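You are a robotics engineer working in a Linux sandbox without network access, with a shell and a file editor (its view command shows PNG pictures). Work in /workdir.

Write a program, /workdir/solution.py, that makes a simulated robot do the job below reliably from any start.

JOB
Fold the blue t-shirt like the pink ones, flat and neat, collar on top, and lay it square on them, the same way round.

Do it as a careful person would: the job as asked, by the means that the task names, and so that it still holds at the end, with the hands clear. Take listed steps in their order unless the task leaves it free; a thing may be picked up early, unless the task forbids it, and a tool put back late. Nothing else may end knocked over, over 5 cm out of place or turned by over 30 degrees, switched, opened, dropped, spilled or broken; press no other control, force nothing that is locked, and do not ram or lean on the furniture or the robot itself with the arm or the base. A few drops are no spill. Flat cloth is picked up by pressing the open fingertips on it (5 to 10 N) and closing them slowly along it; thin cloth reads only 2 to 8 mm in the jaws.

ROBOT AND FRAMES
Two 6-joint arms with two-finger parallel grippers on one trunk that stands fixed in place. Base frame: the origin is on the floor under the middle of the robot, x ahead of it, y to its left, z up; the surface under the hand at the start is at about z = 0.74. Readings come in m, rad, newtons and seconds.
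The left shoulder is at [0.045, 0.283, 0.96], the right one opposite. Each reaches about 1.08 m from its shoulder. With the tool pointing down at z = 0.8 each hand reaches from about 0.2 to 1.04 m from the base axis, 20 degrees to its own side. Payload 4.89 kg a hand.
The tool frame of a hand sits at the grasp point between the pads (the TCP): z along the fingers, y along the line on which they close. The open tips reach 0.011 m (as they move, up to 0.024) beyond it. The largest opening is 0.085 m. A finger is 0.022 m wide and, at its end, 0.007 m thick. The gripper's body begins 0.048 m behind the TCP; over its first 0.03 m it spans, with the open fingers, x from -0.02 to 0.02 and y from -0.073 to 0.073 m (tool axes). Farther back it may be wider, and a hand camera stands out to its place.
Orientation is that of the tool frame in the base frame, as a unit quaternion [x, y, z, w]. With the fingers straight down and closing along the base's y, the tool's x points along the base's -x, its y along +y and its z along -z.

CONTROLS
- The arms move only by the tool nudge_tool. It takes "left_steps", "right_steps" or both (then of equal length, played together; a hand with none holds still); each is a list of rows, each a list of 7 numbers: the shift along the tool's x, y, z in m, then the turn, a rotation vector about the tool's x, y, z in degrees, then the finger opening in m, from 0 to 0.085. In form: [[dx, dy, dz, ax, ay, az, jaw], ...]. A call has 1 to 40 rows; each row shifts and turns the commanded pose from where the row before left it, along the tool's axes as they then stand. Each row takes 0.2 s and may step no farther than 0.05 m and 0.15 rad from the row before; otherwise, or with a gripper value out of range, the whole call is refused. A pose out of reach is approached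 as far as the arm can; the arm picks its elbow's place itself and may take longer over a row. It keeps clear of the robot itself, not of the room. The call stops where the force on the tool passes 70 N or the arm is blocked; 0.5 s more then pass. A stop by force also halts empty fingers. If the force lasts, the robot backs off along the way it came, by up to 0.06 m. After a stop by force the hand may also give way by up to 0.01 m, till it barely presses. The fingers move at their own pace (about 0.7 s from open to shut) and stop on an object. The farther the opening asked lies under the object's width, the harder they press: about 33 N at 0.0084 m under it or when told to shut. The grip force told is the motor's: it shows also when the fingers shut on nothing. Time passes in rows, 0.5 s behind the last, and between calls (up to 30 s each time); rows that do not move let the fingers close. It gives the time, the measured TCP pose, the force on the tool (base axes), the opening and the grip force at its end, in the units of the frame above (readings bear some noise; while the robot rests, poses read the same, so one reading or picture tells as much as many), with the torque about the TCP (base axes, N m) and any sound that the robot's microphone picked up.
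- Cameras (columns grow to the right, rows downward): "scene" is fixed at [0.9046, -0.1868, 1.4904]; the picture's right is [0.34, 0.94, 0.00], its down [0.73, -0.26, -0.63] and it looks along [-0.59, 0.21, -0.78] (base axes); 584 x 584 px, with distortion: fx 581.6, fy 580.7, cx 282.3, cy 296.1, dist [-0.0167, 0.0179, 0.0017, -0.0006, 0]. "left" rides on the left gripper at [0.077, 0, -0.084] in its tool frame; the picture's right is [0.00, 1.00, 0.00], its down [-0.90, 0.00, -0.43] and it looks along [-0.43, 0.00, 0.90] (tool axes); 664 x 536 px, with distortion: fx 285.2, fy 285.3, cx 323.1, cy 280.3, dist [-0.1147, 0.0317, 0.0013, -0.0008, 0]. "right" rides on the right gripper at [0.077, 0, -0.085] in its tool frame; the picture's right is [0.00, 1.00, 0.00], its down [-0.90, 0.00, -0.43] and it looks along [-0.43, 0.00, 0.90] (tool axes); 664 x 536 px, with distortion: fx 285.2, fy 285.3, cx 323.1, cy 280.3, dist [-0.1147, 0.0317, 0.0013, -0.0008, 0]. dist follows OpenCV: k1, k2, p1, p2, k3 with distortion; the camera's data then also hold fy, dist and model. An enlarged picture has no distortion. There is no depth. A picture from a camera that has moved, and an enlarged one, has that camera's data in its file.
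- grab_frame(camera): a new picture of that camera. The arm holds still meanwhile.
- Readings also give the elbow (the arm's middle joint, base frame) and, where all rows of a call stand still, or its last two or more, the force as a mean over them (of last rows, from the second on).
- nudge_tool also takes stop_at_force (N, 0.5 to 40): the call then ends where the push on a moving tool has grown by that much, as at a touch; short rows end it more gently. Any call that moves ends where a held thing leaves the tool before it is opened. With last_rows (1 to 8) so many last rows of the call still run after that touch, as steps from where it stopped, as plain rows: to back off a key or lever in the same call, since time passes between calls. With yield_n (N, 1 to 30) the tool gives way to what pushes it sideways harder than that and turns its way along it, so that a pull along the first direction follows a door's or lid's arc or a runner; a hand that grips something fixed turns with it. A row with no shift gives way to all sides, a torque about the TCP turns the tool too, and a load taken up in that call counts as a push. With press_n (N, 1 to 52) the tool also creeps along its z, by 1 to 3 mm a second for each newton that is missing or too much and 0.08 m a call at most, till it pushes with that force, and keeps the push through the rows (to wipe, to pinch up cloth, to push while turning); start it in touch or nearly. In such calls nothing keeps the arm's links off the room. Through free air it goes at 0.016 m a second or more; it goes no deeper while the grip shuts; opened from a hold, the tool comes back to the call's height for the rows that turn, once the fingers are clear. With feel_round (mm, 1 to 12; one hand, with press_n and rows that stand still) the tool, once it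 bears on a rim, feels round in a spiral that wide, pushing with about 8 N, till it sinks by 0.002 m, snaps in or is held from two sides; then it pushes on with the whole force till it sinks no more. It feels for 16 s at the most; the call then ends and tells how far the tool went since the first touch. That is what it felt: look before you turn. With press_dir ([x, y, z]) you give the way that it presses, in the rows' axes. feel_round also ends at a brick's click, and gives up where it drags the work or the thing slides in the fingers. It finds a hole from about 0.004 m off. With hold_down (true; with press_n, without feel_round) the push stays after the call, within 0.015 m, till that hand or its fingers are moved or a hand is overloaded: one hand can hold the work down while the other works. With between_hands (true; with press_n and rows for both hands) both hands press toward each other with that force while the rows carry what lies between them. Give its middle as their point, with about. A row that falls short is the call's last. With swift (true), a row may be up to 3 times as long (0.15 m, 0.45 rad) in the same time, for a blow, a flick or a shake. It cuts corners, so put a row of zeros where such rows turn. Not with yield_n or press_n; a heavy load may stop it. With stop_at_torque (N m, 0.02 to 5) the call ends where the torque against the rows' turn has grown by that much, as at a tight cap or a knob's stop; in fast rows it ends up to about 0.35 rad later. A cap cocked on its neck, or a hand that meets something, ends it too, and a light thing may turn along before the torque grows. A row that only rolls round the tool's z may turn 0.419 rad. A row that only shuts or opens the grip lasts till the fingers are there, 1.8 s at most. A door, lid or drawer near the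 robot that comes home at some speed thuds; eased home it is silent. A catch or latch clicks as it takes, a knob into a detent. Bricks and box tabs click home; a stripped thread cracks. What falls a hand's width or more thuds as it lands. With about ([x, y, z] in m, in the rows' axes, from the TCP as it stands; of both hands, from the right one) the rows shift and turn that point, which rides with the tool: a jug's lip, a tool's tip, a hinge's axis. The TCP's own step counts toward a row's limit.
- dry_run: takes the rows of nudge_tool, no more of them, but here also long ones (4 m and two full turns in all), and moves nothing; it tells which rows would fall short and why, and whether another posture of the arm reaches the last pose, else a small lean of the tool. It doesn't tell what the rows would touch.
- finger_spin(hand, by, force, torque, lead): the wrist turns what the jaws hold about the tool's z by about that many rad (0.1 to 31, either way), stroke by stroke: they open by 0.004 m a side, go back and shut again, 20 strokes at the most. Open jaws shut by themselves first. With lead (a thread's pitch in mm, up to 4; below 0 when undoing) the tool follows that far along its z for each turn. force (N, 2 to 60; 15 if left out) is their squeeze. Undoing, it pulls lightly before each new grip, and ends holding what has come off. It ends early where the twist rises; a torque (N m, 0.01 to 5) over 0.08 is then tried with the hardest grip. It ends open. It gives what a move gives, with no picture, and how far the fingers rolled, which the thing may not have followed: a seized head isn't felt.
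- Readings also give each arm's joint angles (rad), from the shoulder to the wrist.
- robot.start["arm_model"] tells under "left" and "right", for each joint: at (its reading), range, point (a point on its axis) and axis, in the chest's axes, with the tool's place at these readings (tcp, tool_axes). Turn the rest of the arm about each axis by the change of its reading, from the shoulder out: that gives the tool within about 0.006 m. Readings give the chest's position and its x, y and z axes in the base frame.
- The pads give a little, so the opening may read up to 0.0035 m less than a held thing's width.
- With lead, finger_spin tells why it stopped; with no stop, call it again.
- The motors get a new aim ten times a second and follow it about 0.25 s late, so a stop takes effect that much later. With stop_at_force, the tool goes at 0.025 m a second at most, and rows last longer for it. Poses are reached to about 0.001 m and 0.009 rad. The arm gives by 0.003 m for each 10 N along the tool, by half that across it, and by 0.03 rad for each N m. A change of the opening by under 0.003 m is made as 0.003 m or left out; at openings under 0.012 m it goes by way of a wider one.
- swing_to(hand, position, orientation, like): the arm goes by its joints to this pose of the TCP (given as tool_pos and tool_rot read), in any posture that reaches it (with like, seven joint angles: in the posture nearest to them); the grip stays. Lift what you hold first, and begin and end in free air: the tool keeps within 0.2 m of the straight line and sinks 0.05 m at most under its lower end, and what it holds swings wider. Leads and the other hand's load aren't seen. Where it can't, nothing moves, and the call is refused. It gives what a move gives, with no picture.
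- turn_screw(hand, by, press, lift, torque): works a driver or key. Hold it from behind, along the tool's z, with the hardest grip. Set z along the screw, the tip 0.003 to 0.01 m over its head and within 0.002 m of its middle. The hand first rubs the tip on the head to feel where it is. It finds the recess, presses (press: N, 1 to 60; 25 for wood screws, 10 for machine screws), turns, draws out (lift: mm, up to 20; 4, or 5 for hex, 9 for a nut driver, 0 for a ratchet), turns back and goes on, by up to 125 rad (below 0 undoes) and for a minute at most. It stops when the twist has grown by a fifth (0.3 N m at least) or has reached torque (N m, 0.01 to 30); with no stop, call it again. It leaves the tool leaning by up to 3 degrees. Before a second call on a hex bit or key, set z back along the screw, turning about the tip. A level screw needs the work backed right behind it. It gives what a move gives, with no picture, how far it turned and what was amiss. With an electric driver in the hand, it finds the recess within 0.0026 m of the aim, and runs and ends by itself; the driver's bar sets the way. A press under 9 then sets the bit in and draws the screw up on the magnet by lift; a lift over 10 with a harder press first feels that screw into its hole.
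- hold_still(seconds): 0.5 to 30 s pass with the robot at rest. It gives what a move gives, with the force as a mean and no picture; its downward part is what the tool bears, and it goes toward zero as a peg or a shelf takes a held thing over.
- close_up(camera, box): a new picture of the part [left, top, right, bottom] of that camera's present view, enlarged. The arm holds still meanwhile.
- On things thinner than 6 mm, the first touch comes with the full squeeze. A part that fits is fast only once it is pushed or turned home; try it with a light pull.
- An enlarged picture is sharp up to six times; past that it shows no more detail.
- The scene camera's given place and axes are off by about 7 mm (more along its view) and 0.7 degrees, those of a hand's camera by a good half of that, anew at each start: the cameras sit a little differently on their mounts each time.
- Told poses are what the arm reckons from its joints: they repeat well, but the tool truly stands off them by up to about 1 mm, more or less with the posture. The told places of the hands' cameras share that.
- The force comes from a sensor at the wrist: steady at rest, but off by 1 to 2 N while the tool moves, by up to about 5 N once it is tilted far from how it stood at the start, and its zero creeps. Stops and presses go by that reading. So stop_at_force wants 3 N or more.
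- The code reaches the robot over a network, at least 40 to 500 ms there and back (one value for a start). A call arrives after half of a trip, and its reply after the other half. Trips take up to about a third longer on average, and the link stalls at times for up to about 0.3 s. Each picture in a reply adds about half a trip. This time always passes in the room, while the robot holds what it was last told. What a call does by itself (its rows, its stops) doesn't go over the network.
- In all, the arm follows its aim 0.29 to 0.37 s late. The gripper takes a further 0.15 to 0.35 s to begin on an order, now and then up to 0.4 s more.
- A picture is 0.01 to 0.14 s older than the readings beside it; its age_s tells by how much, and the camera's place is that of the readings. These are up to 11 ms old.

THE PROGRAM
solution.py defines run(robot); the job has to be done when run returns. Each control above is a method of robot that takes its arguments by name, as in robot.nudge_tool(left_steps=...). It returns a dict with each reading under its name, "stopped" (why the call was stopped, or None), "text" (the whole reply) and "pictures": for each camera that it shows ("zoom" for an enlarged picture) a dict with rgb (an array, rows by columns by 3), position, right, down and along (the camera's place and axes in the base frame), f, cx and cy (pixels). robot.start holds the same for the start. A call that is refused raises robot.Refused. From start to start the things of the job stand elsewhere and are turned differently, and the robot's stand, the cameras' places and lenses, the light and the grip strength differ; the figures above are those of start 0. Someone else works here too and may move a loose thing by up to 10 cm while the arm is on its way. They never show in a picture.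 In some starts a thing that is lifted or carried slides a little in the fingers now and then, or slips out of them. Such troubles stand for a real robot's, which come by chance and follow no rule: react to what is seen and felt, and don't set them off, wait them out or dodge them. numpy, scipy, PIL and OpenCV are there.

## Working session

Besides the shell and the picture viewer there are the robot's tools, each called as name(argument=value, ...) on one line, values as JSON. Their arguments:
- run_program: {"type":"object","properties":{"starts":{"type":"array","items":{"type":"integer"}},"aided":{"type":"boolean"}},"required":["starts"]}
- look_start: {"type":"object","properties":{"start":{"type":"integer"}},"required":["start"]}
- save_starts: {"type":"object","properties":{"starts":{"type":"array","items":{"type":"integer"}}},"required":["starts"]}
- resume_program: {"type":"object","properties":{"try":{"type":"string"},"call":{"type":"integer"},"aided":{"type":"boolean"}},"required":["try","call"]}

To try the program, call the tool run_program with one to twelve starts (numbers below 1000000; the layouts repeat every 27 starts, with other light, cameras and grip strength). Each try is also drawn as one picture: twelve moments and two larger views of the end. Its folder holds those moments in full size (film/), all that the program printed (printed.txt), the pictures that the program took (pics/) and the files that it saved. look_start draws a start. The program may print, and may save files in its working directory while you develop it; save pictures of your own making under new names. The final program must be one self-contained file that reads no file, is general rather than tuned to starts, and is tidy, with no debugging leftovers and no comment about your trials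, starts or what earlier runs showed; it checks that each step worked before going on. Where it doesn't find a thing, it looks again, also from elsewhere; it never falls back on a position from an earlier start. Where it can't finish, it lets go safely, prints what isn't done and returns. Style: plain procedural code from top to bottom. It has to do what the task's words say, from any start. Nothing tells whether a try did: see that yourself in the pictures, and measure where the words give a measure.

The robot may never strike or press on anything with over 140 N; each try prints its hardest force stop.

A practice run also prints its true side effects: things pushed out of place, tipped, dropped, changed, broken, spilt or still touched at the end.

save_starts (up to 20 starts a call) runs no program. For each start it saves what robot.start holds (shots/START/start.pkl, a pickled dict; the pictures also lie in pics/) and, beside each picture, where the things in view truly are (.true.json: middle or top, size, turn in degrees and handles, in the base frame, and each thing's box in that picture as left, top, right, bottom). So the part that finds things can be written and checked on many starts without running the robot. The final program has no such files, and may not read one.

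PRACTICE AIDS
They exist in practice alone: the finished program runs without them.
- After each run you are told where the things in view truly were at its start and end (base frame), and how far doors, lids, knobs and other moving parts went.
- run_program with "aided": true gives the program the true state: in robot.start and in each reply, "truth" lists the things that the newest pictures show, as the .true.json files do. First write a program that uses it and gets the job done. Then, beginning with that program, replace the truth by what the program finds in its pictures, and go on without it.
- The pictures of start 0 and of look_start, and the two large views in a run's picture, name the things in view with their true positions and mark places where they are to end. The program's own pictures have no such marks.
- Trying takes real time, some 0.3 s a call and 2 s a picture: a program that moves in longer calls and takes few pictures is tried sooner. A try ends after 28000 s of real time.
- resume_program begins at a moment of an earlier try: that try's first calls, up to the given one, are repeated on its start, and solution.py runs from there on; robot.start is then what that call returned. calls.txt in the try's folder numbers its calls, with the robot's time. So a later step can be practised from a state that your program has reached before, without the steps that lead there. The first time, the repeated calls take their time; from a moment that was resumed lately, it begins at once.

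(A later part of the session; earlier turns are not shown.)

View /workdir/dev/m.png

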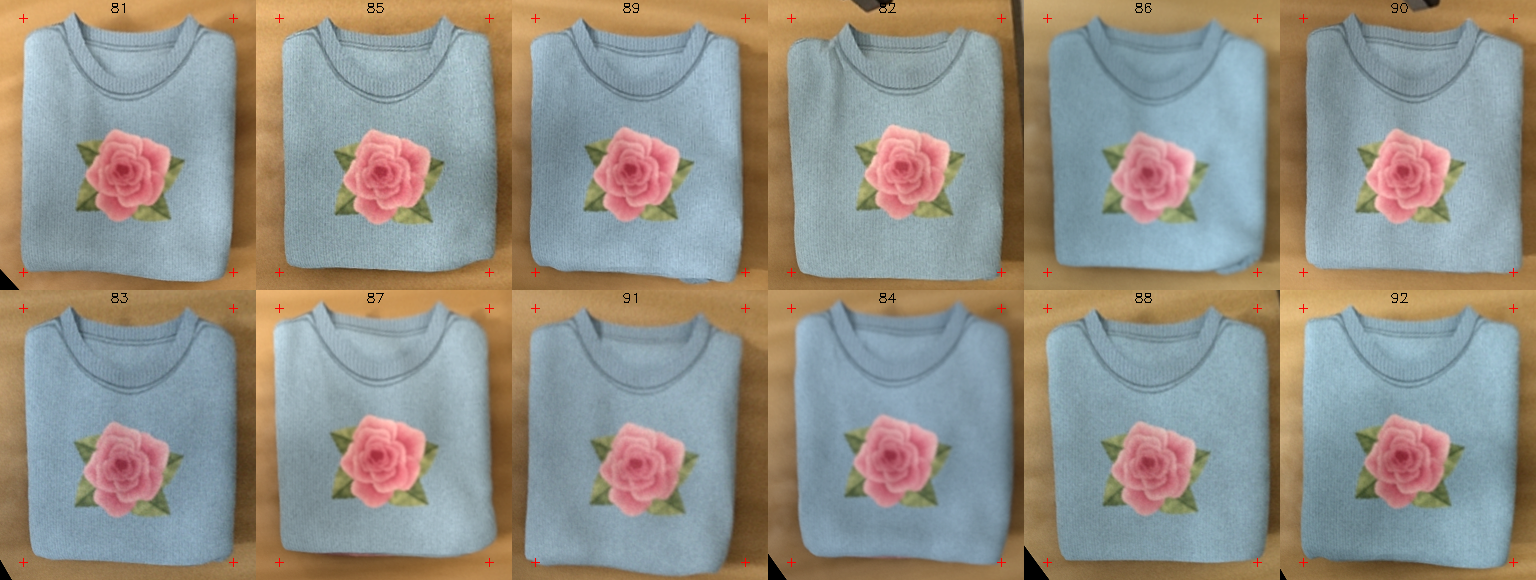

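```bash
cd /workdir; wc -l dev/main.py; sed -n 1,330p dev/main.py
```

```text
557 dev/main.py
"""Fold the blue t-shirt like the pink ones and lay it square on them.

The shirt is first halved, with the hem under the collar. It is then picked up along the line of
its left fold, so that the left side hangs behind the rest, and laid on the pile in one sweep that
turns the right side under. A frame is a dict with an origin and a yaw: its u runs towards the
collar, its v to the left.
"""
import cv2
import numpy as np
from scipy.optimize import least_squares
from scipy.spatial.transform import Rotation

TABLE = 0.74
TIP = 0.0245                    # from the TCP to the shut fingertips
SIDES = {'left': 1, 'right': -1}
OPEN, LOOSE, SHUT = 0.085, 0.024, 0.0
NARROW, WIDE = 0.035, 0.048     # openings from which the outspread and the halved shirt are pinched
SOME_CLOTH = 0.0012             # the least that the jaws read with cloth in them
BOTH_HALVES = 0.0048            # the least that they read with both halves of the shirt in them
CORNERS = [(0.005, -0.0425, 0.015), (0.005, 0.0425, 0.015)]     # inner corners of the open fingers, in tool axes
VIEWPOINTS = [(0.5, -0.1, 1.22), (0.42, -0.2, 1.26), (0.56, 0.0, 1.2)]
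TRIES = 4

CELL = 0.002                    # pictures are laid onto a level grid with cells of this size
GRID = np.stack(np.meshgrid(np.arange(0.1, 1.1, CELL), np.arange(-0.8, 0.6, CELL), indexing='ij'), -1)

now = {}                        # the latest readings
mounts = {}                     # how far a hand's camera sits off its told place, in tool axes


class Unfinished(Exception):
    """The job cannot go on; the message tells why."""


# ---------------------------------------------------------------- geometry

def axes(yaw):
    c, s = np.cos(np.radians(yaw)), np.sin(np.radians(yaw))
    return np.array([c, s]), np.array([-s, c])


def point(frame, u, v, z):
    along, across = axes(frame['yaw'])
    return np.array([*(frame['origin'] + u * along + v * across), z])


def pointing_down(yaw=0.0):
    return Rotation.from_euler('z', yaw, degrees=True) * Rotation.from_quat([0, 1, 0, 0])


def leaned(turn, towards, degrees):
    """The orientation tipped so that the fingers point towards a level direction."""
    return Rotation.from_rotvec(np.cross([0, 0, -1], [*towards, 0]) * degrees, degrees=True) * turn


# ---------------------------------------------------------------- moving

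def tip_pose(hand):
    turn = Rotation.from_quat(now[hand + '_tool_rot'])
    return now[hand + '_tool_pos'] + turn.apply([0, 0, TIP]), turn


def rows_through(keys, step):
    """Rows that lead the fingertips straight from key to key; a key is {hand: (tip, turn, jaw)}."""
    rows = {hand: [] for hand in keys[0]}
    last = {hand: tip_pose(hand) for hand in rows}
    for key in keys:
        count = 1
        for hand, (tip, turn, _) in key.items():
            way, angle = np.linalg.norm(tip - last[hand][0]), (last[hand][1].inv() * turn).magnitude()
            count = max(count, int(np.ceil(max(way / step, angle / 0.13))))
        for hand, (tip, turn, jaw) in key.items():
            start, facing = last[hand]
            spin = (facing.inv() * turn).as_rotvec() / count
            for _ in range(count):
                after = facing * Rotation.from_rotvec(spin)
                shift = (tip - start) / count + facing.apply([0, 0, TIP]) - after.apply([0, 0, TIP])
                rows[hand].append([*facing.inv().apply(shift).tolist(), *np.degrees(spin).tolist(), jaw])
                facing = after
            last[hand] = np.array(tip), turn
    return rows


def play(robot, rows, **options):
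    """Runs the rows and returns why they were stopped, or None."""
    for first in range(0, len(next(iter(rows.values()))), 40):
        now.update(robot.nudge_tool(**{hand + '_steps': rows[hand][first:first + 40] for hand in rows}, **options))
        if now['stopped']:
            break
    return now['stopped']


def move(robot, keys, step=0.045):
    if play(robot, rows_through(keys, step)):
        raise Unfinished('a move was stopped: %s' % now['stopped'])


def press(robot, jaws, force):
    """Pushes both hands down with this force while the fingers go through a list of openings."""
    play(robot, {hand: [[0, 0, 0, 0, 0, 0, jaw] for jaw in jaws] for hand in SIDES}, press_n=force)


def release(robot, jaw):
    """Opens the fingers where they are and lifts both hands clear of the cloth, as far as they can go."""
    poses = {hand: tip_pose(hand) for hand in SIDES}
    here = {hand: (tip, turn, jaw) for hand, (tip, turn) in poses.items()}
    above = {hand: ([*tip[:2], max(tip[2], TABLE + 0.2)], turn, jaw) for hand, (tip, turn) in poses.items()}
    play(robot, rows_through([here] * 4 + [above], 0.03))


def picture(robot, hand):
    """A new picture from a hand's camera, with the camera's place corrected once the open fingers were seen."""
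    now.update(robot.grab_frame(camera=hand))
    pic, turn = now['pictures'][hand], tip_pose(hand)[1]
    if hand not in mounts and now[hand + '_width'] > OPEN - 0.001:
        error = camera_error(pic, now[hand + '_tool_pos'] + turn.apply(CORNERS))
        if error is not None:
            mounts[hand] = turn.inv().apply(error)
    return dict(pic, position=pic['position'] + turn.apply(mounts.get(hand, [0, 0, 0])))


def overview(robot, viewpoint):
    """The whole table as the right hand's camera sees it, with the left hand out of the way."""
    move(robot, [{'left': ([0.45, 0.33, 1.08], pointing_down(), OPEN), 'right': (viewpoint, pointing_down(), OPEN)}])
    return picture(robot, 'right')


# ---------------------------------------------------------------- seeing

def pixels(pic, points):
    """The columns and rows at which a picture shows an array of points; off the picture for those far aside."""
    ray = points - pic['position']
    depth = np.maximum(ray @ pic['along'], 1e-3)
    x, y = ray @ pic['right'] / depth, ray @ pic['down'] / depth
    r2 = x * x + y * y
    k1, k2, p1, p2, k3 = pic['dist']
    radial = 1 + k1 * r2 + k2 * r2 ** 2 + k3 * r2 ** 3
    column = pic['cx'] + pic['f'] * (x * radial + 2 * p1 * x * y + p2 * (r2 + 2 * x * x))
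    row = pic['cy'] + pic['fy'] * (y * radial + 2 * p2 * x * y + p1 * (r2 + 2 * y * y))
    return np.where(r2 < 3, [column, row], -9)


def smoothed(pic):
    return cv2.GaussianBlur(pic['rgb'].astype(np.float32), (0, 0), 0.7)


def colours_at(pic, places, z):
    """The picture's colours at an array of level places at height z; black where it doesn't show them."""
    columns, rows = pixels(pic, np.dstack([places, np.full(places.shape[:2], z)])).astype(np.float32)
    return cv2.remap(smoothed(pic), columns, rows, cv2.INTER_LINEAR)


def tints(pic, z):
    """Blueness and greenness of each grid cell at height z, against the wood, and which cells are seen."""
    rgb = colours_at(pic, GRID, z)
    red, green, blue = np.moveaxis(np.log(rgb + 4), -1, 0)
    blueness, greenness = blue - red, green - (red + blue) / 2
    seen = rgb.max(-1) > 35
    if not seen.any():
        return blueness, greenness, seen
    wood = seen & (blueness <= np.percentile(blueness[seen], 35))
    return blueness - np.median(blueness[wood]), greenness - np.median(greenness[wood]), seen


def grown(mask, cells):
    return cv2.dilate(mask.astype(np.uint8), np.ones((2 * cells + 1,) * 2, np.uint8)) > 0


def shrunk(mask, cells):
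    return ~grown(~mask, cells)


def largest_patch(mask):
    """The largest connected part of a mask, with its holes filled."""
    outlines, _ = cv2.findContours(grown(shrunk(mask, 1), 1).astype(np.uint8), cv2.RETR_EXTERNAL, cv2.CHAIN_APPROX_NONE)
    patch = np.zeros(mask.shape, np.uint8)
    if outlines:
        cv2.drawContours(patch, [max(outlines, key=cv2.contourArea)], -1, 1, -1)
    return patch > 0


def camera_error(pic, corners):
    """How far a camera is off its told place, from where it sees the corners of its dark fingers; None if unclear."""
    brightness = smoothed(pic).max(-1)
    columns, rows = pixels(pic, corners).astype(int)
    band = brightness[rows[0] - 30:rows[0] + 55]
    dark = band < 0.35 * np.median(band[:, columns[0] + 35:columns[1] - 35])
    seen = []
    for column, inward in zip(columns, (1, -1)):
        down, across = np.nonzero(largest_patch(dark[:, column - 45:column + 45]))
        if not len(down):
            return None
        inner = (inward * across).max()
        seen.append((column - 45 + inward * inner, rows[0] - 30 + down[inward * across > inner - 14].min()))
    fit = least_squares(lambda error: (pixels(pic, corners - error).T - seen).ravel(), np.zeros(3))
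    return fit.x if np.abs(fit.fun).max() < 2.5 and np.linalg.norm(fit.x) < 0.02 else None


def blue_cloth(pic, z):
    blueness, greenness, seen = tints(pic, z)
    greenness = cv2.blur(greenness, (5, 5))
    core = largest_patch(seen & (cv2.blur(blueness, (5, 5)) > 0.62) & (greenness < 0.03) & (greenness > -0.16))
    if not core.any():
        return core
    return largest_patch(core | grown(core, 3) & seen & (blueness > 0.5 * np.median(blueness[core])))


def pink_cloth(pic, z):
    blueness, greenness, seen = tints(pic, z)
    return largest_patch(seen & (greenness < -0.13) & (blueness < 0.65))


def area(mask):
    return mask.sum() * CELL ** 2


def outline(points, along, outward, start, end):
    """Pairs (place along, how far outward the points reach there) for a stretch of an edge."""
    place, reach = points @ along, points @ outward
    strips = [(at, reach[np.abs(place - at) < 0.003]) for at in np.arange(start + 0.003, end, 0.006)]
    return np.array([(at, strip.max()) for at, strip in strips if len(strip)]).reshape(-1, 2)


def reach(points, along, outward, start, end):
    """How far outward a straight stretch of an edge lies."""
    return np.median(outline(points, along, outward, start, end)[:, 1])


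def slant(points, along, outward, start, end):
    """By how many degrees a straight stretch of an edge runs outward."""
    return np.degrees(np.polyfit(*outline(points, along, outward, start, end).T, 1)[0])


def symmetry(mask, yaw):
    """The share of a mask that falls on itself when it is mirrored about its middle line at this yaw."""
    points, across = GRID[mask][::7], axes(yaw)[1]
    mirrored = points - 2 * np.outer((points - points.mean(0)) @ across, across)
    cells = np.clip(np.round((mirrored - GRID[0, 0]) / CELL).astype(int), 0, np.array(mask.shape) - 1)
    return mask[cells[:, 0], cells[:, 1]].mean()


def flat_shirt(pic):
    """The frame of the outspread shirt, from the middle of its hem, and its size; None if it isn't seen whole."""
    mask = blue_cloth(pic, TABLE + 0.004)
    if area(mask) < 0.08:
        return None
    points = GRID[mask]
    yaw = max(np.arange(-90, 90, 0.5), key=lambda angle: symmetry(mask, angle))
    if symmetry(mask, yaw) < 0.9:
        return None
    u, v = axes(yaw)
    aside = np.abs((points - points.mean(0)) @ v)
    sleeves = points[aside > 0.8 * aside.max()]
    if (sleeves.mean(0) - points.mean(0)) @ u < 0:
        yaw, u, v = yaw + 180, -u, -v
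    hem = (points @ u).min()
    yaw += (slant(points, u, v, hem + 0.03, hem + 0.2) - slant(points, u, -v, hem + 0.03, hem + 0.2)) / 2
    u, v = axes(yaw)
    hem = (points @ u).min()
    left, right = (reach(points, u, side * v, hem + 0.03, hem + 0.2) for side in (1, -1))
    middle = (left - right) / 2
    hem = -reach(points, v, -u, middle - 0.1, middle + 0.1)
    return dict(origin=hem * u + middle * v, yaw=yaw, length=(points @ u).max() - hem, width=left + right,
                span=np.ptp(points @ v), mask=mask, margin=6)


def collar_offset(pic, frame, u, z):
    """How far to the left of a frame's middle line the collar lies, from the symmetry of its seams around u."""
    along, across = axes(frame['yaw'])
    us, vs = np.meshgrid(u + np.arange(-25, 26) / 1000, np.arange(-95, 96) / 1000, indexing='ij')
    grey = np.log(colours_at(pic, frame['origin'] + us[..., None] * along + vs[..., None] * across, z).sum(-1) + 4)
    seams = cv2.GaussianBlur(grey, (0, 0), 1.5) - cv2.GaussianBlur(grey, (0, 0), 5)
    strips = {shift: seams[:, 25 + shift:166 + shift] for shift in range(-25, 26)}
    return max(strips, key=lambda shift: (strips[shift] * strips[shift][:, ::-1]).sum()) / 1000


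def halved_shirt(pic, flat):
    """The frame of the halved shirt, from the middle of its fold, and its size; None if it isn't so."""
    mask = blue_cloth(pic, TABLE + 0.008)
    if area(mask) < 0.4 * flat['length'] * flat['width']:
        return None
    points, yaw = GRID[mask], flat['yaw']
    for _ in range(2):
        u, v = axes(yaw)
        middle = (points @ v).mean()
        yaw += slant(points, v, -u, middle - 0.12, middle + 0.12)
    u, v = axes(yaw)
    middle = (points @ v).mean()
    fold = -reach(points, v, -u, middle - 0.12, middle + 0.12)
    left, right = (reach(points, u, side * v, fold + 0.008, fold + 0.026) for side in (1, -1))
    length = (points @ u).max() - fold
    if abs(length - flat['length'] / 2) > 0.04 or abs(left + right - flat['width']) > 0.06:
        return None
    shirt = dict(origin=fold * u + (left - right) / 2 * v, yaw=yaw, length=length, width=flat['width'],
                 mask=mask, margin=15)
    shirt['origin'] += collar_offset(pic, shirt, length - 0.06, TABLE + 0.008) * v
    return shirt


def folded_pile(pic, top):
    """The frame of the pile, from the middle of its fold edge, and its size; None if it isn't seen whole."""
    mask = pink_cloth(pic, top - 0.006)
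    if area(mask) < 0.02:
        return None
    points = GRID[mask]
    _, (first, second), angle = cv2.minAreaRect((points * 1000).astype(np.float32))
    if area(mask) < 0.8 * first * second / 1e6:
        return None
    yaw = ((angle if first > second else angle + 90) + 90) % 180 - 90
    u, v = axes(yaw)
    # The neckline leaves the collar end hollow, while the folded end is full.
    if (points @ u > (points @ u).max() - 0.012).sum() > (points @ u < (points @ u).min() + 0.012).sum():
        yaw, u, v = yaw + 180, -u, -v
    near, middle = (points @ u).min(), (points @ v).mean()
    yaw += (slant(points, v, -u, middle - 0.07, middle + 0.07) - slant(points, u, -v, near + 0.03, near + 0.18)) / 2
    u, v = axes(yaw)
    near, far = (points @ u).min(), (points @ u).max()
    left, right = (reach(points, u, side * v, near + 0.03, far - 0.04) for side in (1, -1))
    return dict(origin=near * u + (left - right) / 2 * v, yaw=yaw, length=far - near, width=left + right, top=top)


def find(robot, what, recognise):
    """Looks from one viewpoint after another till recognise finds the thing in the picture."""
    for viewpoint in VIEWPOINTS:
        found = recognise(overview(robot, viewpoint))
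        if found:
            return found
    raise Unfinished('%s is not to be seen' % what)
```

```bash
cd /workdir; sed -n 330,760p dev/main.py
```

```text
def has_moved(pic, shirt):
    """Whether a hand's camera, close over the shirt, sees wood within its known outline or cloth well outside it."""
    blueness, greenness, seen = tints(pic, TABLE + 0.006)
    near = seen & (np.linalg.norm(GRID - pic['position'][:2], axis=-1) < 0.22)
    inside, outside = near & shrunk(shirt['mask'], 5), near & ~grown(shirt['mask'], shirt['margin'])
    if not inside.any():
        return False
    blueness = blueness - np.percentile(blueness[inside], 90)
    greenness = greenness - np.median(greenness[inside & (blueness > -0.1)])
    wood = (blueness < -0.45) & (np.abs(greenness - 0.06) < 0.12)
    cloth = (blueness > -0.2) & (np.abs(greenness) < 0.06)
    return area(shrunk(inside & wood | outside & cloth, 1)) > 0.0003


# ---------------------------------------------------------------- the steps

def over_pile(pile, u, v, z, jaw):
    """The right hand over the pile, with its wrist leaning away from whatever stands to the right of it."""
    turn = leaned(pointing_down(), (1, 0), np.clip(100 * (pile['origin'][0] - 0.42), -15, 0))
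    return {'right': (point(pile, u, v, z), leaned(turn, (0, -1), 33), jaw)}


def view_of_pile(robot, pile):
    move(robot, [over_pile(pile, pile['length'] / 2 + 0.02, -0.02, pile['top'] + 0.27, OPEN)])
    return picture(robot, 'right')


def locate_pile(robot):
    return find(robot, 'the pile of pink shirts', lambda pic: folded_pile(pic, TABLE + 0.04))


def measure_pile(robot):
    """Finds the pile, feels how high it is and measures it from close by."""
    for _ in range(TRIES):
        pile = locate_pile(robot)
        above, below = (over_pile(pile, pile['length'] / 2, 0, TABLE + height, SHUT) for height in (0.13, 0.01))
        move(robot, [above])
        touched = play(robot, rows_through([below], 0.005), stop_at_force=4)
        pile['top'] = tip_pose('right')[0][2]
        move(robot, [above])
        pile = folded_pile(view_of_pile(robot, pile), pile['top'])
        if touched and pile:
            return pile
    raise Unfinished('the pile of pink shirts could not be measured')


def pinch(robot, key, opening, least, shirt, earlier):
    """Takes up the shirt under the tips of a key, with at least this much of it in the right hand.

    Returns False, with the hands lifted, if the shirt has moved or isn't caught. The close look for a move
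    is left out where the shirt was found in the same place on an earlier attempt."""
    def at(height):
        return {hand: ([*tip[:2], TABLE + height], turn, opening) for hand, (tip, turn, _) in key.items()}

    move(robot, [at(0.16), at(0.02)], 0.04)
    move(robot, [at(0.005)], 0.01)
    press(robot, [opening] * 3, 7)
    settled = earlier and np.linalg.norm(earlier['origin'] - shirt['origin']) < 0.005
    if settled or not any(has_moved(picture(robot, hand), shirt) for hand in key):
        press(robot, [opening / 2, SHUT], 7)
        if now['left_width'] > SOME_CLOTH and now['right_width'] > least:
            return True
        press(robot, [opening / 2, opening], 7)
    release(robot, opening)
    return False


def carry(robot, keys, step):
    """Moves the pinched cloth and makes sure that both hands still have it."""
    move(robot, keys, step)
    if any(now[hand + '_width'] < 0.0005 for hand in SIDES):
        raise Unfinished('the shirt slipped out of the fingers')


def across_shirt(frame, aside, u, height, lean, jaw=SHUT):
    """Both hands on a line across the shirt, this far aside of its middle, closing along the shirt."""
    along = axes(frame['yaw'])[0]
    return {hand: (point(frame, u, side * aside, TABLE + height),
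                   leaned(pointing_down(frame['yaw'] - 90 * side), along, lean), jaw) for hand, side in SIDES.items()}


def fold_in_half(robot):
    """Lifts the shirt by its middle line and lays it down backwards, so that the collar half comes on top."""
    shirt = None
    for _ in range(TRIES):
        pile = locate_pile(robot)
        earlier, shirt = shirt, find(robot, 'an outspread blue shirt', flat_shirt)
        half, aside = shirt['length'] / 2, shirt['width'] / 2 - 0.028
        line = half - 0.008                 # the hem is to end a little short of the shoulders
        if pinch(robot, across_shirt(shirt, aside, line, 0, 0), NARROW, SOME_CLOTH, shirt, earlier):
            break
    else:
        raise Unfinished('the outspread shirt could not be picked up')

    # The fold goes where both arms reach it well and the right sleeve stays off the pile.
    fold = point(shirt, max(0.03, 0.44 - shirt['origin'][0]), 0, 0)[:2]
    across = axes(shirt['yaw'])[1]
    pile_edge = max(point(pile, u, pile['width'] / 2, 0)[:2] @ across for u in (0, pile['length']))
    fold += across * max(0, pile_edge + 0.03 + shirt['span'] / 2 - fold @ across)
    goal = dict(origin=fold, yaw=shirt['yaw'])

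    lay = [(1.32, 1.09, 35), (1.19, 0.92, 35), (0.83, 0.67, 35), (0.25, 0.134, 40), (0.05, 0.045, 40)]
    carry(robot, [across_shirt(shirt, aside, line + 0.01, 0.025, 0)]
          + [across_shirt(goal, aside, u * half, z * half, lean) for u, z, lean in lay], 0.025)
    leave = [(0.011, 0.013, 40), (-0.024, 0.05, 35), (-0.004, 0.14, 20)]
    move(robot, [across_shirt(goal, aside, u, z, lean, LOOSE) for u, z, lean in leave], 0.02)
    return shirt


def crease_fold(robot, flat):
    """Presses the fold of the halved shirt sharp where the side folds will cross it, so that it bends easily."""
    shirt = find(robot, 'a neatly halved shirt', lambda pic: halved_shirt(pic, flat))
    for aside, start in ((0.125, 0.14), (0.105, 0.035), (0.085, 0.035), (0.065, 0.035)):
        move(robot, [across_shirt(shirt, aside, 0.006, start, 0)])
        move(robot, [across_shirt(shirt, aside, 0.006, 0.005, 0)], 0.02)
        press(robot, [SHUT] * 3, 14)
        move(robot, [across_shirt(shirt, aside, 0.006, 0.035, 0)])
    release(robot, SHUT)


def along_shirt(frame, hold, v, z, leans, jaw=SHUT):
    """Both hands on a line along the halved shirt, closing across it and leaning to the right by leans.

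    hold gives each hand's place on that line and its tilt along it. These stay as they were at the pinch,
    since a hand that turns in the plane of the hanging cloth would pleat it."""
    along, across = axes(frame['yaw'])
    return {hand: (point(frame, u, v, z), leaned(leaned(pointing_down(frame['yaw']), along, tilt), -across, lean), jaw)
            for (hand, (u, tilt)), lean in zip(hold.items(), leans)}


def pile_past_shirt(robot, pile, hold, z):
    """Looks past the hanging shirt at the pile's right side; returns the pile, anew if it has been moved."""
    for v in (0.25, 0.33):
        carry(robot, [along_shirt(pile, hold, v, z, (40, 5))], 0.028)
        seen = folded_pile(picture(robot, 'right'), pile['top'])
        if seen:
            origin = point(seen, 0, (pile['width'] - seen['width']) / 2, 0)[:2]
            if np.linalg.norm(origin - pile['origin']) > 0.015 or abs(seen['yaw'] - pile['yaw']) > 5:
                return dict(pile, origin=origin, yaw=seen['yaw'])
            return pile
    raise Unfinished('the pile of pink shirts is no longer to be seen')


def lay_on_pile(robot, flat):
    """Lifts the halved shirt by the line of its left fold and lays it on the pile, turning both sides under."""
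    shirt = None
    for least in [BOTH_HALVES] * (TRIES - 1) + [SOME_CLOTH]:
        pile = measure_pile(robot)
        earlier, shirt = shirt, find(robot, 'a neatly halved shirt', lambda pic: halved_shirt(pic, flat))
        edge = pile['width'] / 2 + 0.003
        # The wrists stand apart, and both come in towards the robot the farther out the pile lies.
        inward = np.clip(70 * (pile['origin'][0] - 0.35), -7, 5)
        hold = {'left': (0.022, inward + 5), 'right': (flat['length'] / 2 - 0.044, inward - 14)}
        if pinch(robot, along_shirt(shirt, hold, edge, TABLE, (0, 0)), WIDE, least, shirt, earlier):
            break
    else:
        raise Unfinished('the halved shirt could not be picked up')

    hang, top = edge + shirt['width'] / 2 - WIDE / 2, pile['top']        # from the fingertips to the right seam
    carry(robot, [along_shirt(shirt, hold, edge - 0.01, TABLE + 0.03, (0, 0)),
                  along_shirt(shirt, hold, edge - 0.16, TABLE + 0.2, (30, 5))], 0.028)
    pile = pile_past_shirt(robot, pile, hold, top + hang + 0.105)
    # The aim allows for the cloth's creep towards the fold edge and to the left as it is laid and patted.
    goal = dict(origin=point(pile, (pile['length'] - shirt['length']) / 2 + 0.007, -0.005, 0)[:2], yaw=pile['yaw'])

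    # The right side is drawn onto the pile and stays there; the rest is laid back over it.
    lay = [(edge + 0.1, hang + 0.103, (50, 20)), (edge - 0.047, hang - 0.035, (63, 42)),
           (0.017 - edge, hang - 0.025, (63, 42)), (0.022 - edge, 2 * edge - 0.05, (63, 42)),
           (0, edge - 0.016, (63, 42)), (edge - 0.016, 0.022, (55, 40))]
    for v, height, leans in lay:
        carry(robot, [along_shirt(goal, hold, v, top + height, leans)], 0.02)
    leave = [(-0.016, 0.022, 40), (-0.016, 0.022, 40), (0.029, 0.057, 40), (0.1, 0.15, 30)]
    move(robot, [along_shirt(goal, hold, edge + v, top + height, (55, lean), LOOSE) for v, height, lean in leave], 0.02)
    tip, turn = tip_pose('left')
    move(robot, [{'left': (tip + [0, 0.15, 0.04], turn, OPEN)}, {'left': ([0.45, 0.2, 1.03], pointing_down(), OPEN)}])
    return pile


def pat_flat(robot, pile):
    """Pats down the fold edge, working out to the right corner, where it stands up the most.

    The tips stop short of the pile, which a firm push on its rim would shift."""
    side = pile['width'] / 2
    for u, v in [(0.018, share * side) for share in (0.8, 0.2, -0.35, -0.65, -0.9)] + [(0.045, -0.85 * side)]:
        above, down = (over_pile(pile, u, v, pile['top'] + height, SHUT) for height in (0.065, 0.01))
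        move(robot, [above])
        move(robot, [down, down, above], 0.015)


def check_result(robot, pile):
    """Makes sure that the folded shirt lies square on the pile, with nothing sticking out."""
    mask = blue_cloth(view_of_pile(robot, pile), pile['top'] + 0.015)
    if area(mask) < 0.75 * pile['length'] * pile['width']:
        raise Unfinished('the shirt does not cover the pile')
    points = GRID[mask] - point(pile, pile['length'] / 2, 0, 0)[:2]
    u, v = axes(pile['yaw'])
    for outward, size in ((u, pile['length']), (v, pile['width'])):
        if abs(np.ptp(points @ outward) - size) > 0.025:
            raise Unfinished('its size differs from that of the pile by over 2.5 cm')
        if max(abs((side * points @ outward).max() - size / 2) for side in (1, -1)) > 0.025:
            raise Unfinished('an edge lies over 2.5 cm off that of the pile')
    for along, outward in ((v, -u), (u, v), (u, -v)):
        if (points @ outward).max() - reach(points, along, outward, -0.07, 0.07) > 0.015:
            raise Unfinished('a part sticks out by over 1.5 cm')


def let_go(robot):
    """Lowers the cloth if the hands still hold it, then opens them and lifts them clear."""
    if any(0.0005 < now[hand + '_width'] < 0.015 for hand in SIDES):
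        poses = {hand: tip_pose(hand) for hand in SIDES}
        low = {hand: ([*tip[:2], min(tip[2], TABLE + 0.1)], turn, SHUT) for hand, (tip, turn) in poses.items()}
        play(robot, rows_through([low], 0.02), stop_at_force=15)
    release(robot, WIDE)


def run(robot):
    now.update(robot.start)
    try:
        flat = fold_in_half(robot)
        crease_fold(robot, flat)
        pile = lay_on_pile(robot, flat)
        pat_flat(robot, pile)
        check_result(robot, pile)
        print('The blue shirt lies folded on the pile.')
    except (Unfinished, robot.Refused) as reason:
        print('The blue shirt does not lie neatly folded on the pile:', reason)
        let_go(robot)
```

```bash
cd /workdir; cp dev/main.py solution.py; cmp dev/main.py dev/main_v5.py && echo same; awk 'length>120' solution.py | wc -l; grep -n -i "truth\|open(\|pickle" solution.py; python3 -c "
for s in [40527,46793,57012,63331,74996,81046,93335,108052,123335,135086,149994,162201]: print(s, s%27)"
```

```text
same
0
40527 0
46793 2
57012 15
63331 16
74996 17
81046 19
93335 23
108052 25
123335 26
135086 5
149994 9
162201 12
```

run_program(starts=[40527,46793,57012,63331,74996,81046,93335,108052,123335,135086,149994,162201])

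```text
start 40527: the program ran to its end; ended at 138 s after 71 calls; force stops 0; side effects: none; picture: runs/037_start40527/film.png
truly, at the start (base frame, m): blue t-shirt middle [0.599, -0.039, 0.742], its own corners (two of the hem, then the upper outer ends) [[0.341, 0.082, 0.742], [0.403, -0.245, 0.742], [0.759, -0.265, 0.743], [0.665, 0.231, 0.743]], the middle of its top edge [0.798, -0.001, 0.742], 100% lying open; folded pink t-shirt middle [0.578, -0.391, 0.771], turned -111.0 degrees; folded pink t-shirt middle [0.587, -0.388, 0.75], turned -114.0 degrees; floral cloth middle [0.844, 0.425, 0.766], its own corners [[0.887, 0.381, 0.74], [0.797, 0.287, 0.758], [0.712, 0.505, 0.74], [0.859, 0.607, 0.74]], 29% lying open
truly, at the end (base frame, m): blue t-shirt middle [0.57, -0.391, 0.792], its own corners (two of the hem, then the upper outer ends) [[0.676, -0.404, 0.783], [0.646, -0.433, 0.783], [0.598, -0.356, 0.783], [0.585, -0.448, 0.791]], the middle of its top edge [0.678, -0.426, 0.786], 29% lying open; folded pink t-shirt middle [0.578, -0.391, 0.771], turned -111.0 degrees; folded pink t-shirt middle [0.587, -0.388, 0.75], turned -114.0 degrees
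The blue shirt lies folded on the pile.

start 46793: the program ran to its end; ended at 137 s after 71 calls; force stops 0; side effects: none; picture: runs/037_start46793/film.png
truly, at the start (base frame, m): blue t-shirt middle [0.632, -0.141, 0.742], its own corners (two of the hem, then the upper outer ends) [[0.378, -0.012, 0.742], [0.429, -0.341, 0.742], [0.784, -0.373, 0.743], [0.706, 0.126, 0.743]], the middle of its top edge [0.832, -0.11, 0.742], 100% lying open; folded pink t-shirt middle [0.583, -0.486, 0.771], turned -97.0 degrees; folded pink t-shirt middle [0.593, -0.489, 0.75], turned -99.0 degrees
truly, at the end (base frame, m): blue t-shirt middle [0.574, -0.487, 0.793], its own corners (two of the hem, then the upper outer ends) [[0.679, -0.475, 0.783], [0.66, -0.509, 0.783], [0.603, -0.442, 0.782], [0.606, -0.539, 0.792]], the middle of its top edge [0.686, -0.497, 0.786], 27% lying open; folded pink t-shirt middle [0.583, -0.486, 0.771], turned -97.0 degrees; folded pink t-shirt middle [0.593, -0.489, 0.75], turned -99.0 degrees
The blue shirt lies folded on the pile.

start 57012: the program ran to its end; ended at 152 s after 71 calls; force stops 0; side effects: none; picture: runs/037_start57012/film.png
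truly, at the start (base frame, m): blue t-shirt middle [0.601, -0.003, 0.742], its own corners (two of the hem, then the upper outer ends) [[0.348, 0.128, 0.742], [0.396, -0.202, 0.742], [0.751, -0.236, 0.743], [0.678, 0.263, 0.743]], the middle of its top edge [0.802, 0.027, 0.742], 100% lying open; folded pink t-shirt middle [0.622, -0.397, 0.771], turned -79.0 degrees; folded pink t-shirt middle [0.633, -0.385, 0.75], turned -82.0 degrees
truly, at the end (base frame, m): blue t-shirt middle [0.612, -0.401, 0.793], its own corners (two of the hem, then the upper outer ends) [[0.713, -0.352, 0.783], [0.691, -0.397, 0.783], [0.615, -0.361, 0.783], [0.651, -0.437, 0.793]], the middle of its top edge [0.723, -0.378, 0.786], 29% lying open; folded pink t-shirt middle [0.622, -0.397, 0.771], turned -79.0 degrees; folded pink t-shirt middle [0.633, -0.385, 0.75], turned -82.0 degrees
The blue shirt lies folded on the pile.

start 63331: the program ran to its end; ended at 133 s after 71 calls; force stops 0; side effects: none; picture: runs/037_start63331/film.png
truly, at the start (base frame, m): blue t-shirt middle [0.599, -0.024, 0.742], its own corners (two of the hem, then the upper outer ends) [[0.358, 0.129, 0.742], [0.378, -0.203, 0.742], [0.728, -0.269, 0.743], [0.699, 0.235, 0.743]], the middle of its top edge [0.802, -0.012, 0.742], 100% lying open; folded pink t-shirt middle [0.506, -0.39, 0.771], turned -62.0 degrees; folded pink t-shirt middle [0.513, -0.385, 0.75], turned -64.0 degrees; floral cloth middle [0.844, 0.425, 0.766], its own corners [[0.887, 0.38, 0.74], [0.797, 0.286, 0.758], [0.712, 0.505, 0.74], [0.859, 0.607, 0.74]], 29% lying open
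truly, at the end (base frame, m): blue t-shirt middle [0.5, -0.394, 0.794], its own corners (two of the hem, then the upper outer ends) [[0.582, -0.341, 0.783], [0.584, -0.374, 0.783], [0.499, -0.36, 0.782], [0.549, -0.408, 0.793]], the middle of its top edge [0.601, -0.333, 0.795], 30% lying open; folded pink t-shirt middle [0.507, -0.39, 0.771], turned -62.0 degrees; folded pink t-shirt middle [0.513, -0.385, 0.75], turned -64.0 degrees
The blue shirt lies folded on the pile.

start 74996: the program ran to its end; ended at 129 s after 71 calls; force stops 0; side effects: none; picture: runs/037_start74996/film.png
truly, at the start (base frame, m): blue t-shirt middle [0.615, -0.019, 0.742], its own corners (two of the hem, then the upper outer ends) [[0.37, 0.126, 0.742], [0.399, -0.205, 0.742], [0.751, -0.261, 0.743], [0.707, 0.242, 0.743]], the middle of its top edge [0.817, -0.001, 0.742], 100% lying open; folded pink t-shirt middle [0.525, -0.381, 0.771], turned -59.0 degrees; folded pink t-shirt middle [0.531, -0.376, 0.75], turned -62.0 degrees
truly, at the end (base frame, m): blue t-shirt middle [0.52, -0.387, 0.792], its own corners (two of the hem, then the upper outer ends) [[0.597, -0.314, 0.783], [0.612, -0.359, 0.783], [0.515, -0.342, 0.783], [0.572, -0.412, 0.791]], the middle of its top edge [0.617, -0.326, 0.791], 29% lying open; folded pink t-shirt middle [0.525, -0.381, 0.771], turned -59.0 degrees; folded pink t-shirt middle [0.531, -0.376, 0.75], turned -62.0 degrees
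The blue shirt lies folded on the pile.

start 81046: the program ran to its end; ended at 133 s after 71 calls; force stops 0; side effects: none; picture: runs/037_start81046/film.png
truly, at the start (base frame, m): blue t-shirt middle [0.64, -0.092, 0.742], its own corners (two of the hem, then the upper outer ends) [[0.389, 0.043, 0.742], [0.432, -0.287, 0.742], [0.787, -0.327, 0.743], [0.721, 0.173, 0.743]], the middle of its top edge [0.841, -0.065, 0.742], 100% lying open; folded pink t-shirt middle [0.542, -0.481, 0.771], turned -99.0 degrees; folded pink t-shirt middle [0.552, -0.484, 0.75], turned -102.0 degrees; floral cloth middle [0.844, 0.375, 0.766], its own corners [[0.887, 0.331, 0.74], [0.797, 0.237, 0.758], [0.712, 0.455, 0.74], [0.859, 0.557, 0.74]], 29% lying open
truly, at the end (base frame, m): blue t-shirt middle [0.536, -0.484, 0.794], its own corners (two of the hem, then the upper outer ends) [[0.638, -0.473, 0.783], [0.622, -0.509, 0.783], [0.566, -0.441, 0.782], [0.56, -0.539, 0.791]], the middle of its top edge [0.647, -0.497, 0.784], 27% lying open; folded pink t-shirt middle [0.542, -0.481, 0.771], turned -99.0 degrees
The blue shirt lies folded on the pile.

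start 93335: the program ran to its end; ended at 139 s after 71 calls; force stops 0; side effects: none; picture: runs/037_start93335/film.png
truly, at the start (base frame, m): blue t-shirt middle [0.665, -0.038, 0.742], its own corners (two of the hem, then the upper outer ends) [[0.412, 0.094, 0.742], [0.46, -0.236, 0.742], [0.815, -0.271, 0.743], [0.743, 0.228, 0.743]], the middle of its top edge [0.866, -0.009, 0.742], 100% lying open; folded pink t-shirt middle [0.625, -0.438, 0.771], turned -95.0 degrees; folded pink t-shirt middle [0.635, -0.44, 0.75], turned -97.0 degrees
truly, at the end (base frame, m): blue t-shirt middle [0.61, -0.439, 0.792], its own corners (two of the hem, then the upper outer ends) [[0.718, -0.426, 0.783], [0.69, -0.46, 0.783], [0.625, -0.398, 0.783], [0.647, -0.486, 0.792]], the middle of its top edge [0.723, -0.446, 0.785], 29% lying open; folded pink t-shirt middle [0.625, -0.438, 0.771], turned -95.0 degrees; folded pink t-shirt middle [0.635, -0.44, 0.75], turned -97.0 degrees
The blue shirt lies folded on the pile.

start 108052: the program ran to its end; ended at 136 s after 71 calls; force stops 0; side effects: none; picture: runs/037_start108052/film.png
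truly, at the start (base frame, m): blue t-shirt middle [0.503, -0.117, 0.742], its own corners (two of the hem, then the upper outer ends) [[0.251, 0.016, 0.742], [0.297, -0.314, 0.742], [0.652, -0.351, 0.743], [0.582, 0.149, 0.743]], the middle of its top edge [0.704, -0.089, 0.742], 100% lying open; folded pink t-shirt middle [0.372, -0.53, 0.771], turned -78.0 degrees; folded pink t-shirt middle [0.382, -0.517, 0.75], turned -81.0 degrees; floral cloth middle [0.744, 0.325, 0.766], its own corners [[0.787, 0.281, 0.74], [0.697, 0.187, 0.758], [0.612, 0.405, 0.74], [0.759, 0.507, 0.74]], 29% lying open
truly, at the end (base frame, m): blue t-shirt middle [0.36, -0.533, 0.793], its own corners (two of the hem, then the upper outer ends) [[0.457, -0.486, 0.783], [0.449, -0.533, 0.783], [0.37, -0.489, 0.783], [0.393, -0.571, 0.792]], the middle of its top edge [0.472, -0.509, 0.785], 29% lying open; folded pink t-shirt middle [0.372, -0.53, 0.771], turned -78.0 degrees; folded pink t-shirt middle [0.382, -0.517, 0.75], turned -81.0 degrees; floral cloth middle [0.744, 0.325, 0.766], its own corners [[0.787, 0.281, 0.74], [0.697, 0.187, 0.758], [0.612, 0.405, 0.74], [0.759, 0.507, 0.74]], 29% lying open
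The blue shirt lies folded on the pile.

start 123335: the program ran to its end; ended at 138 s after 71 calls; force stops 0; side effects: none; picture: runs/037_start123335/film.png
truly, at the start (base frame, m): blue t-shirt middle [0.504, -0.129, 0.742], its own corners (two of the hem, then the upper outer ends) [[0.242, -0.017, 0.742], [0.314, -0.342, 0.742], [0.671, -0.351, 0.743], [0.561, 0.142, 0.743]], the middle of its top edge [0.702, -0.086, 0.742], 100% lying open; folded pink t-shirt middle [0.506, -0.532, 0.771], turned -96.0 degrees; folded pink t-shirt middle [0.516, -0.536, 0.75], turned -99.0 degrees; floral cloth middle [0.744, 0.325, 0.766], its own corners [[0.787, 0.281, 0.74], [0.697, 0.187, 0.758], [0.612, 0.405, 0.74], [0.759, 0.507, 0.74]], 29% lying open
truly, at the end (base frame, m): blue t-shirt middle [0.495, -0.53, 0.793], its own corners (two of the hem, then the upper outer ends) [[0.602, -0.522, 0.783], [0.582, -0.552, 0.783], [0.525, -0.483, 0.783], [0.516, -0.581, 0.791]], the middle of its top edge [0.607, -0.545, 0.787], 28% lying open; folded pink t-shirt middle [0.506, -0.533, 0.771], turned -96.0 degrees; folded pink t-shirt middle [0.516, -0.536, 0.75], turned -99.0 degrees; floral cloth middle [0.744, 0.325, 0.766], its own corners [[0.787, 0.281, 0.74], [0.697, 0.187, 0.758], [0.612, 0.405, 0.74], [0.759, 0.507, 0.74]], 29% lying open
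The blue shirt lies folded on the pile.

start 135086: the program ran to its end; ended at 137 s after 71 calls; force stops 0; side effects: none; picture: runs/037_start135086/film.png
truly, at the start (base frame, m): blue t-shirt middle [0.603, -0.01, 0.742], its own corners (two of the hem, then the upper outer ends) [[0.342, 0.105, 0.742], [0.411, -0.22, 0.742], [0.767, -0.233, 0.743], [0.663, 0.261, 0.743]], the middle of its top edge [0.802, 0.032, 0.742], 100% lying open; folded pink t-shirt middle [0.47, -0.381, 0.771], turned -86.0 degrees; folded pink t-shirt middle [0.482, -0.375, 0.75], turned -89.0 degrees
truly, at the end (base frame, m): blue t-shirt middle [0.46, -0.384, 0.793], its own corners (two of the hem, then the upper outer ends) [[0.56, -0.359, 0.783], [0.542, -0.394, 0.783], [0.49, -0.334, 0.783], [0.499, -0.434, 0.791]], the middle of its top edge [0.576, -0.375, 0.783], 29% lying open; folded pink t-shirt middle [0.482, -0.375, 0.75], turned -89.0 degrees
The blue shirt lies folded on the pile.

start 149994: the program ran to its end; ended at 130 s after 71 calls; force stops 0; side effects: none; picture: runs/037_start149994/film.png
truly, at the start (base frame, m): blue t-shirt middle [0.51, -0.011, 0.742], its own corners (two of the hem, then the upper outer ends) [[0.251, 0.108, 0.742], [0.315, -0.219, 0.742], [0.671, -0.236, 0.743], [0.573, 0.259, 0.743]], the middle of its top edge [0.709, 0.029, 0.742], 100% lying open; floral cloth middle [0.744, 0.425, 0.766], its own corners [[0.787, 0.38, 0.74], [0.697, 0.286, 0.758], [0.612, 0.505, 0.74], [0.759, 0.607, 0.74]], 29% lying open; folded pink t-shirt middle [0.449, -0.403, 0.771], turned -89.0 degrees; folded pink t-shirt middle [0.459, -0.399, 0.75], turned -91.0 degrees
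truly, at the end (base frame, m): blue t-shirt middle [0.443, -0.406, 0.792], its own corners (two of the hem, then the upper outer ends) [[0.539, -0.393, 0.783], [0.536, -0.431, 0.783], [0.461, -0.366, 0.783], [0.478, -0.452, 0.795]], the middle of its top edge [0.558, -0.398, 0.783], 29% lying open; folded pink t-shirt middle [0.449, -0.403, 0.771], turned -89.0 degrees; folded pink t-shirt middle [0.459, -0.399, 0.75], turned -91.0 degrees
The blue shirt lies folded on the pile.

start 162201: the program ran to its end; ended at 140 s after 71 calls; force stops 0; side effects: none; picture: runs/037_start162201/film.png
truly, at the start (base frame, m): blue t-shirt middle [0.635, -0.069, 0.742], its own corners (two of the hem, then the upper outer ends) [[0.376, 0.05, 0.742], [0.44, -0.277, 0.742], [0.797, -0.294, 0.743], [0.699, 0.201, 0.743]], the middle of its top edge [0.834, -0.029, 0.742], 100% lying open; folded pink t-shirt middle [0.499, -0.472, 0.771], turned -82.0 degrees; folded pink t-shirt middle [0.511, -0.461, 0.75], turned -84.0 degrees; floral cloth middle [0.844, 0.375, 0.766], its own corners [[0.887, 0.33, 0.74], [0.797, 0.236, 0.758], [0.712, 0.455, 0.74], [0.859, 0.557, 0.74]], 29% lying open
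truly, at the end (base frame, m): blue t-shirt middle [0.49, -0.475, 0.794], its own corners (two of the hem, then the upper outer ends) [[0.586, -0.437, 0.787], [0.581, -0.476, 0.783], [0.509, -0.426, 0.783], [0.53, -0.517, 0.792]], the middle of its top edge [0.601, -0.455, 0.787], 28% lying open; folded pink t-shirt middle [0.499, -0.472, 0.771], turned -82.0 degrees; folded pink t-shirt middle [0.511, -0.461, 0.75], turned -84.0 degrees
The blue shirt lies folded on the pile.
```

```bash
cd /workdir; cat dev/ends2.py; python3 dev/ends2.py runs/037_start{40527,46793,57012,63331,74996,81046,93335,108052,123335,135086,149994,162201}
```

```text
import sys,glob,cv2,numpy as np
sys.path.insert(0,'dev'); import vis, arm, main as M
from f3 import fix
ims=[]
for d in sys.argv[1:]:
    s=int(d.split('start')[1]); c,yaw,_=arm.layout(s%27); u,v=M.axes(yaw)
    fs=sorted(glob.glob(d+'/pics/*_right.png')); p=fix(vis.load(fs[-1]),vis.load(fs[1]))
    res=0.0009; A,B=np.meshgrid(np.arange(145,-145,-1)*res,np.arange(128,-128,-1)*res,indexing='ij')
    col,row=vis.project(p,np.dstack([c+A[...,None]*u+B[...,None]*v,A*0+0.794]))
    im=cv2.remap(np.ascontiguousarray(p['rgb'][...,::-1]),col.astype(np.float32),row.astype(np.float32),cv2.INTER_CUBIC)
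    im=np.clip(im*(165/np.median(im[60:230,50:200,0])),0,255).astype(np.uint8)
    for x,y in ((-1,-1),(1,-1),(-1,1),(1,1)): cv2.drawMarker(im,(round(128+x*.0945/res),round(145+y*.1145/res)),(0,0,255),0,9)
    P=M.GRID[M.blue_cloth(p,0.794)]-c; U,V=P@u*1e3,P@v*1e3
    if len(P): print(s,'beyond: fold %.0f collar %.0f left %.0f right %.0f size %.0fx%.0f collar off %.0f'%(-U.min()-114.5,U.max()-114.5,V.max()-94.5,-V.min()-94.5,np.ptp(U),np.ptp(V),1e3*M.collar_offset(p,dict(origin=c,yaw=yaw),U.max()/1e3-0.055,0.798)))
    cv2.putText(im,str(s),(110,12),0,.45,(0,0,0)); ims.append(im)
while len(ims)%6: ims.append(ims[0]*0)
cv2.imwrite('dev/m.png',np.vstack([np.hstack(ims[i:i+6]) for i in range(0,len(ims),6)]))
40527 beyond: fold -5 collar 4 left 5 right 6 size 229x200 collar off 6
46793 beyond: fold -0 collar 1 left 1 right 4 size 230x194 collar off 1
57012 beyond: fold 2 collar 2 left 0 right 8 size 233x197 collar off -1
63331 beyond: fold -0 collar 11 left 2 right 7 size 240x199 collar off 4
74996 beyond: fold 0 collar 5 left 0 right 8 size 234x198 collar off 0
81046 beyond: fold -6 collar 5 left -1 right 5 size 228x193 collar off 0
93335 beyond: fold 10 collar -4 left 4 right 3 size 236x197 collar off 2
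108052 beyond: fold 3 collar 2 left 6 right 6 size 235x201 collar off -1
123335 beyond: fold 6 collar 1 left 3 right 3 size 236x196 collar off -3
135086 beyond: fold 7 collar -2 left -4 right 7 size 234x192 collar off -3
149994 beyond: fold -0 collar -0 left 2 right 7 size 228x198 collar off 4
162201 beyond: fold 3 collar -0 left 2 right 4 size 231x195 collar off 3
```

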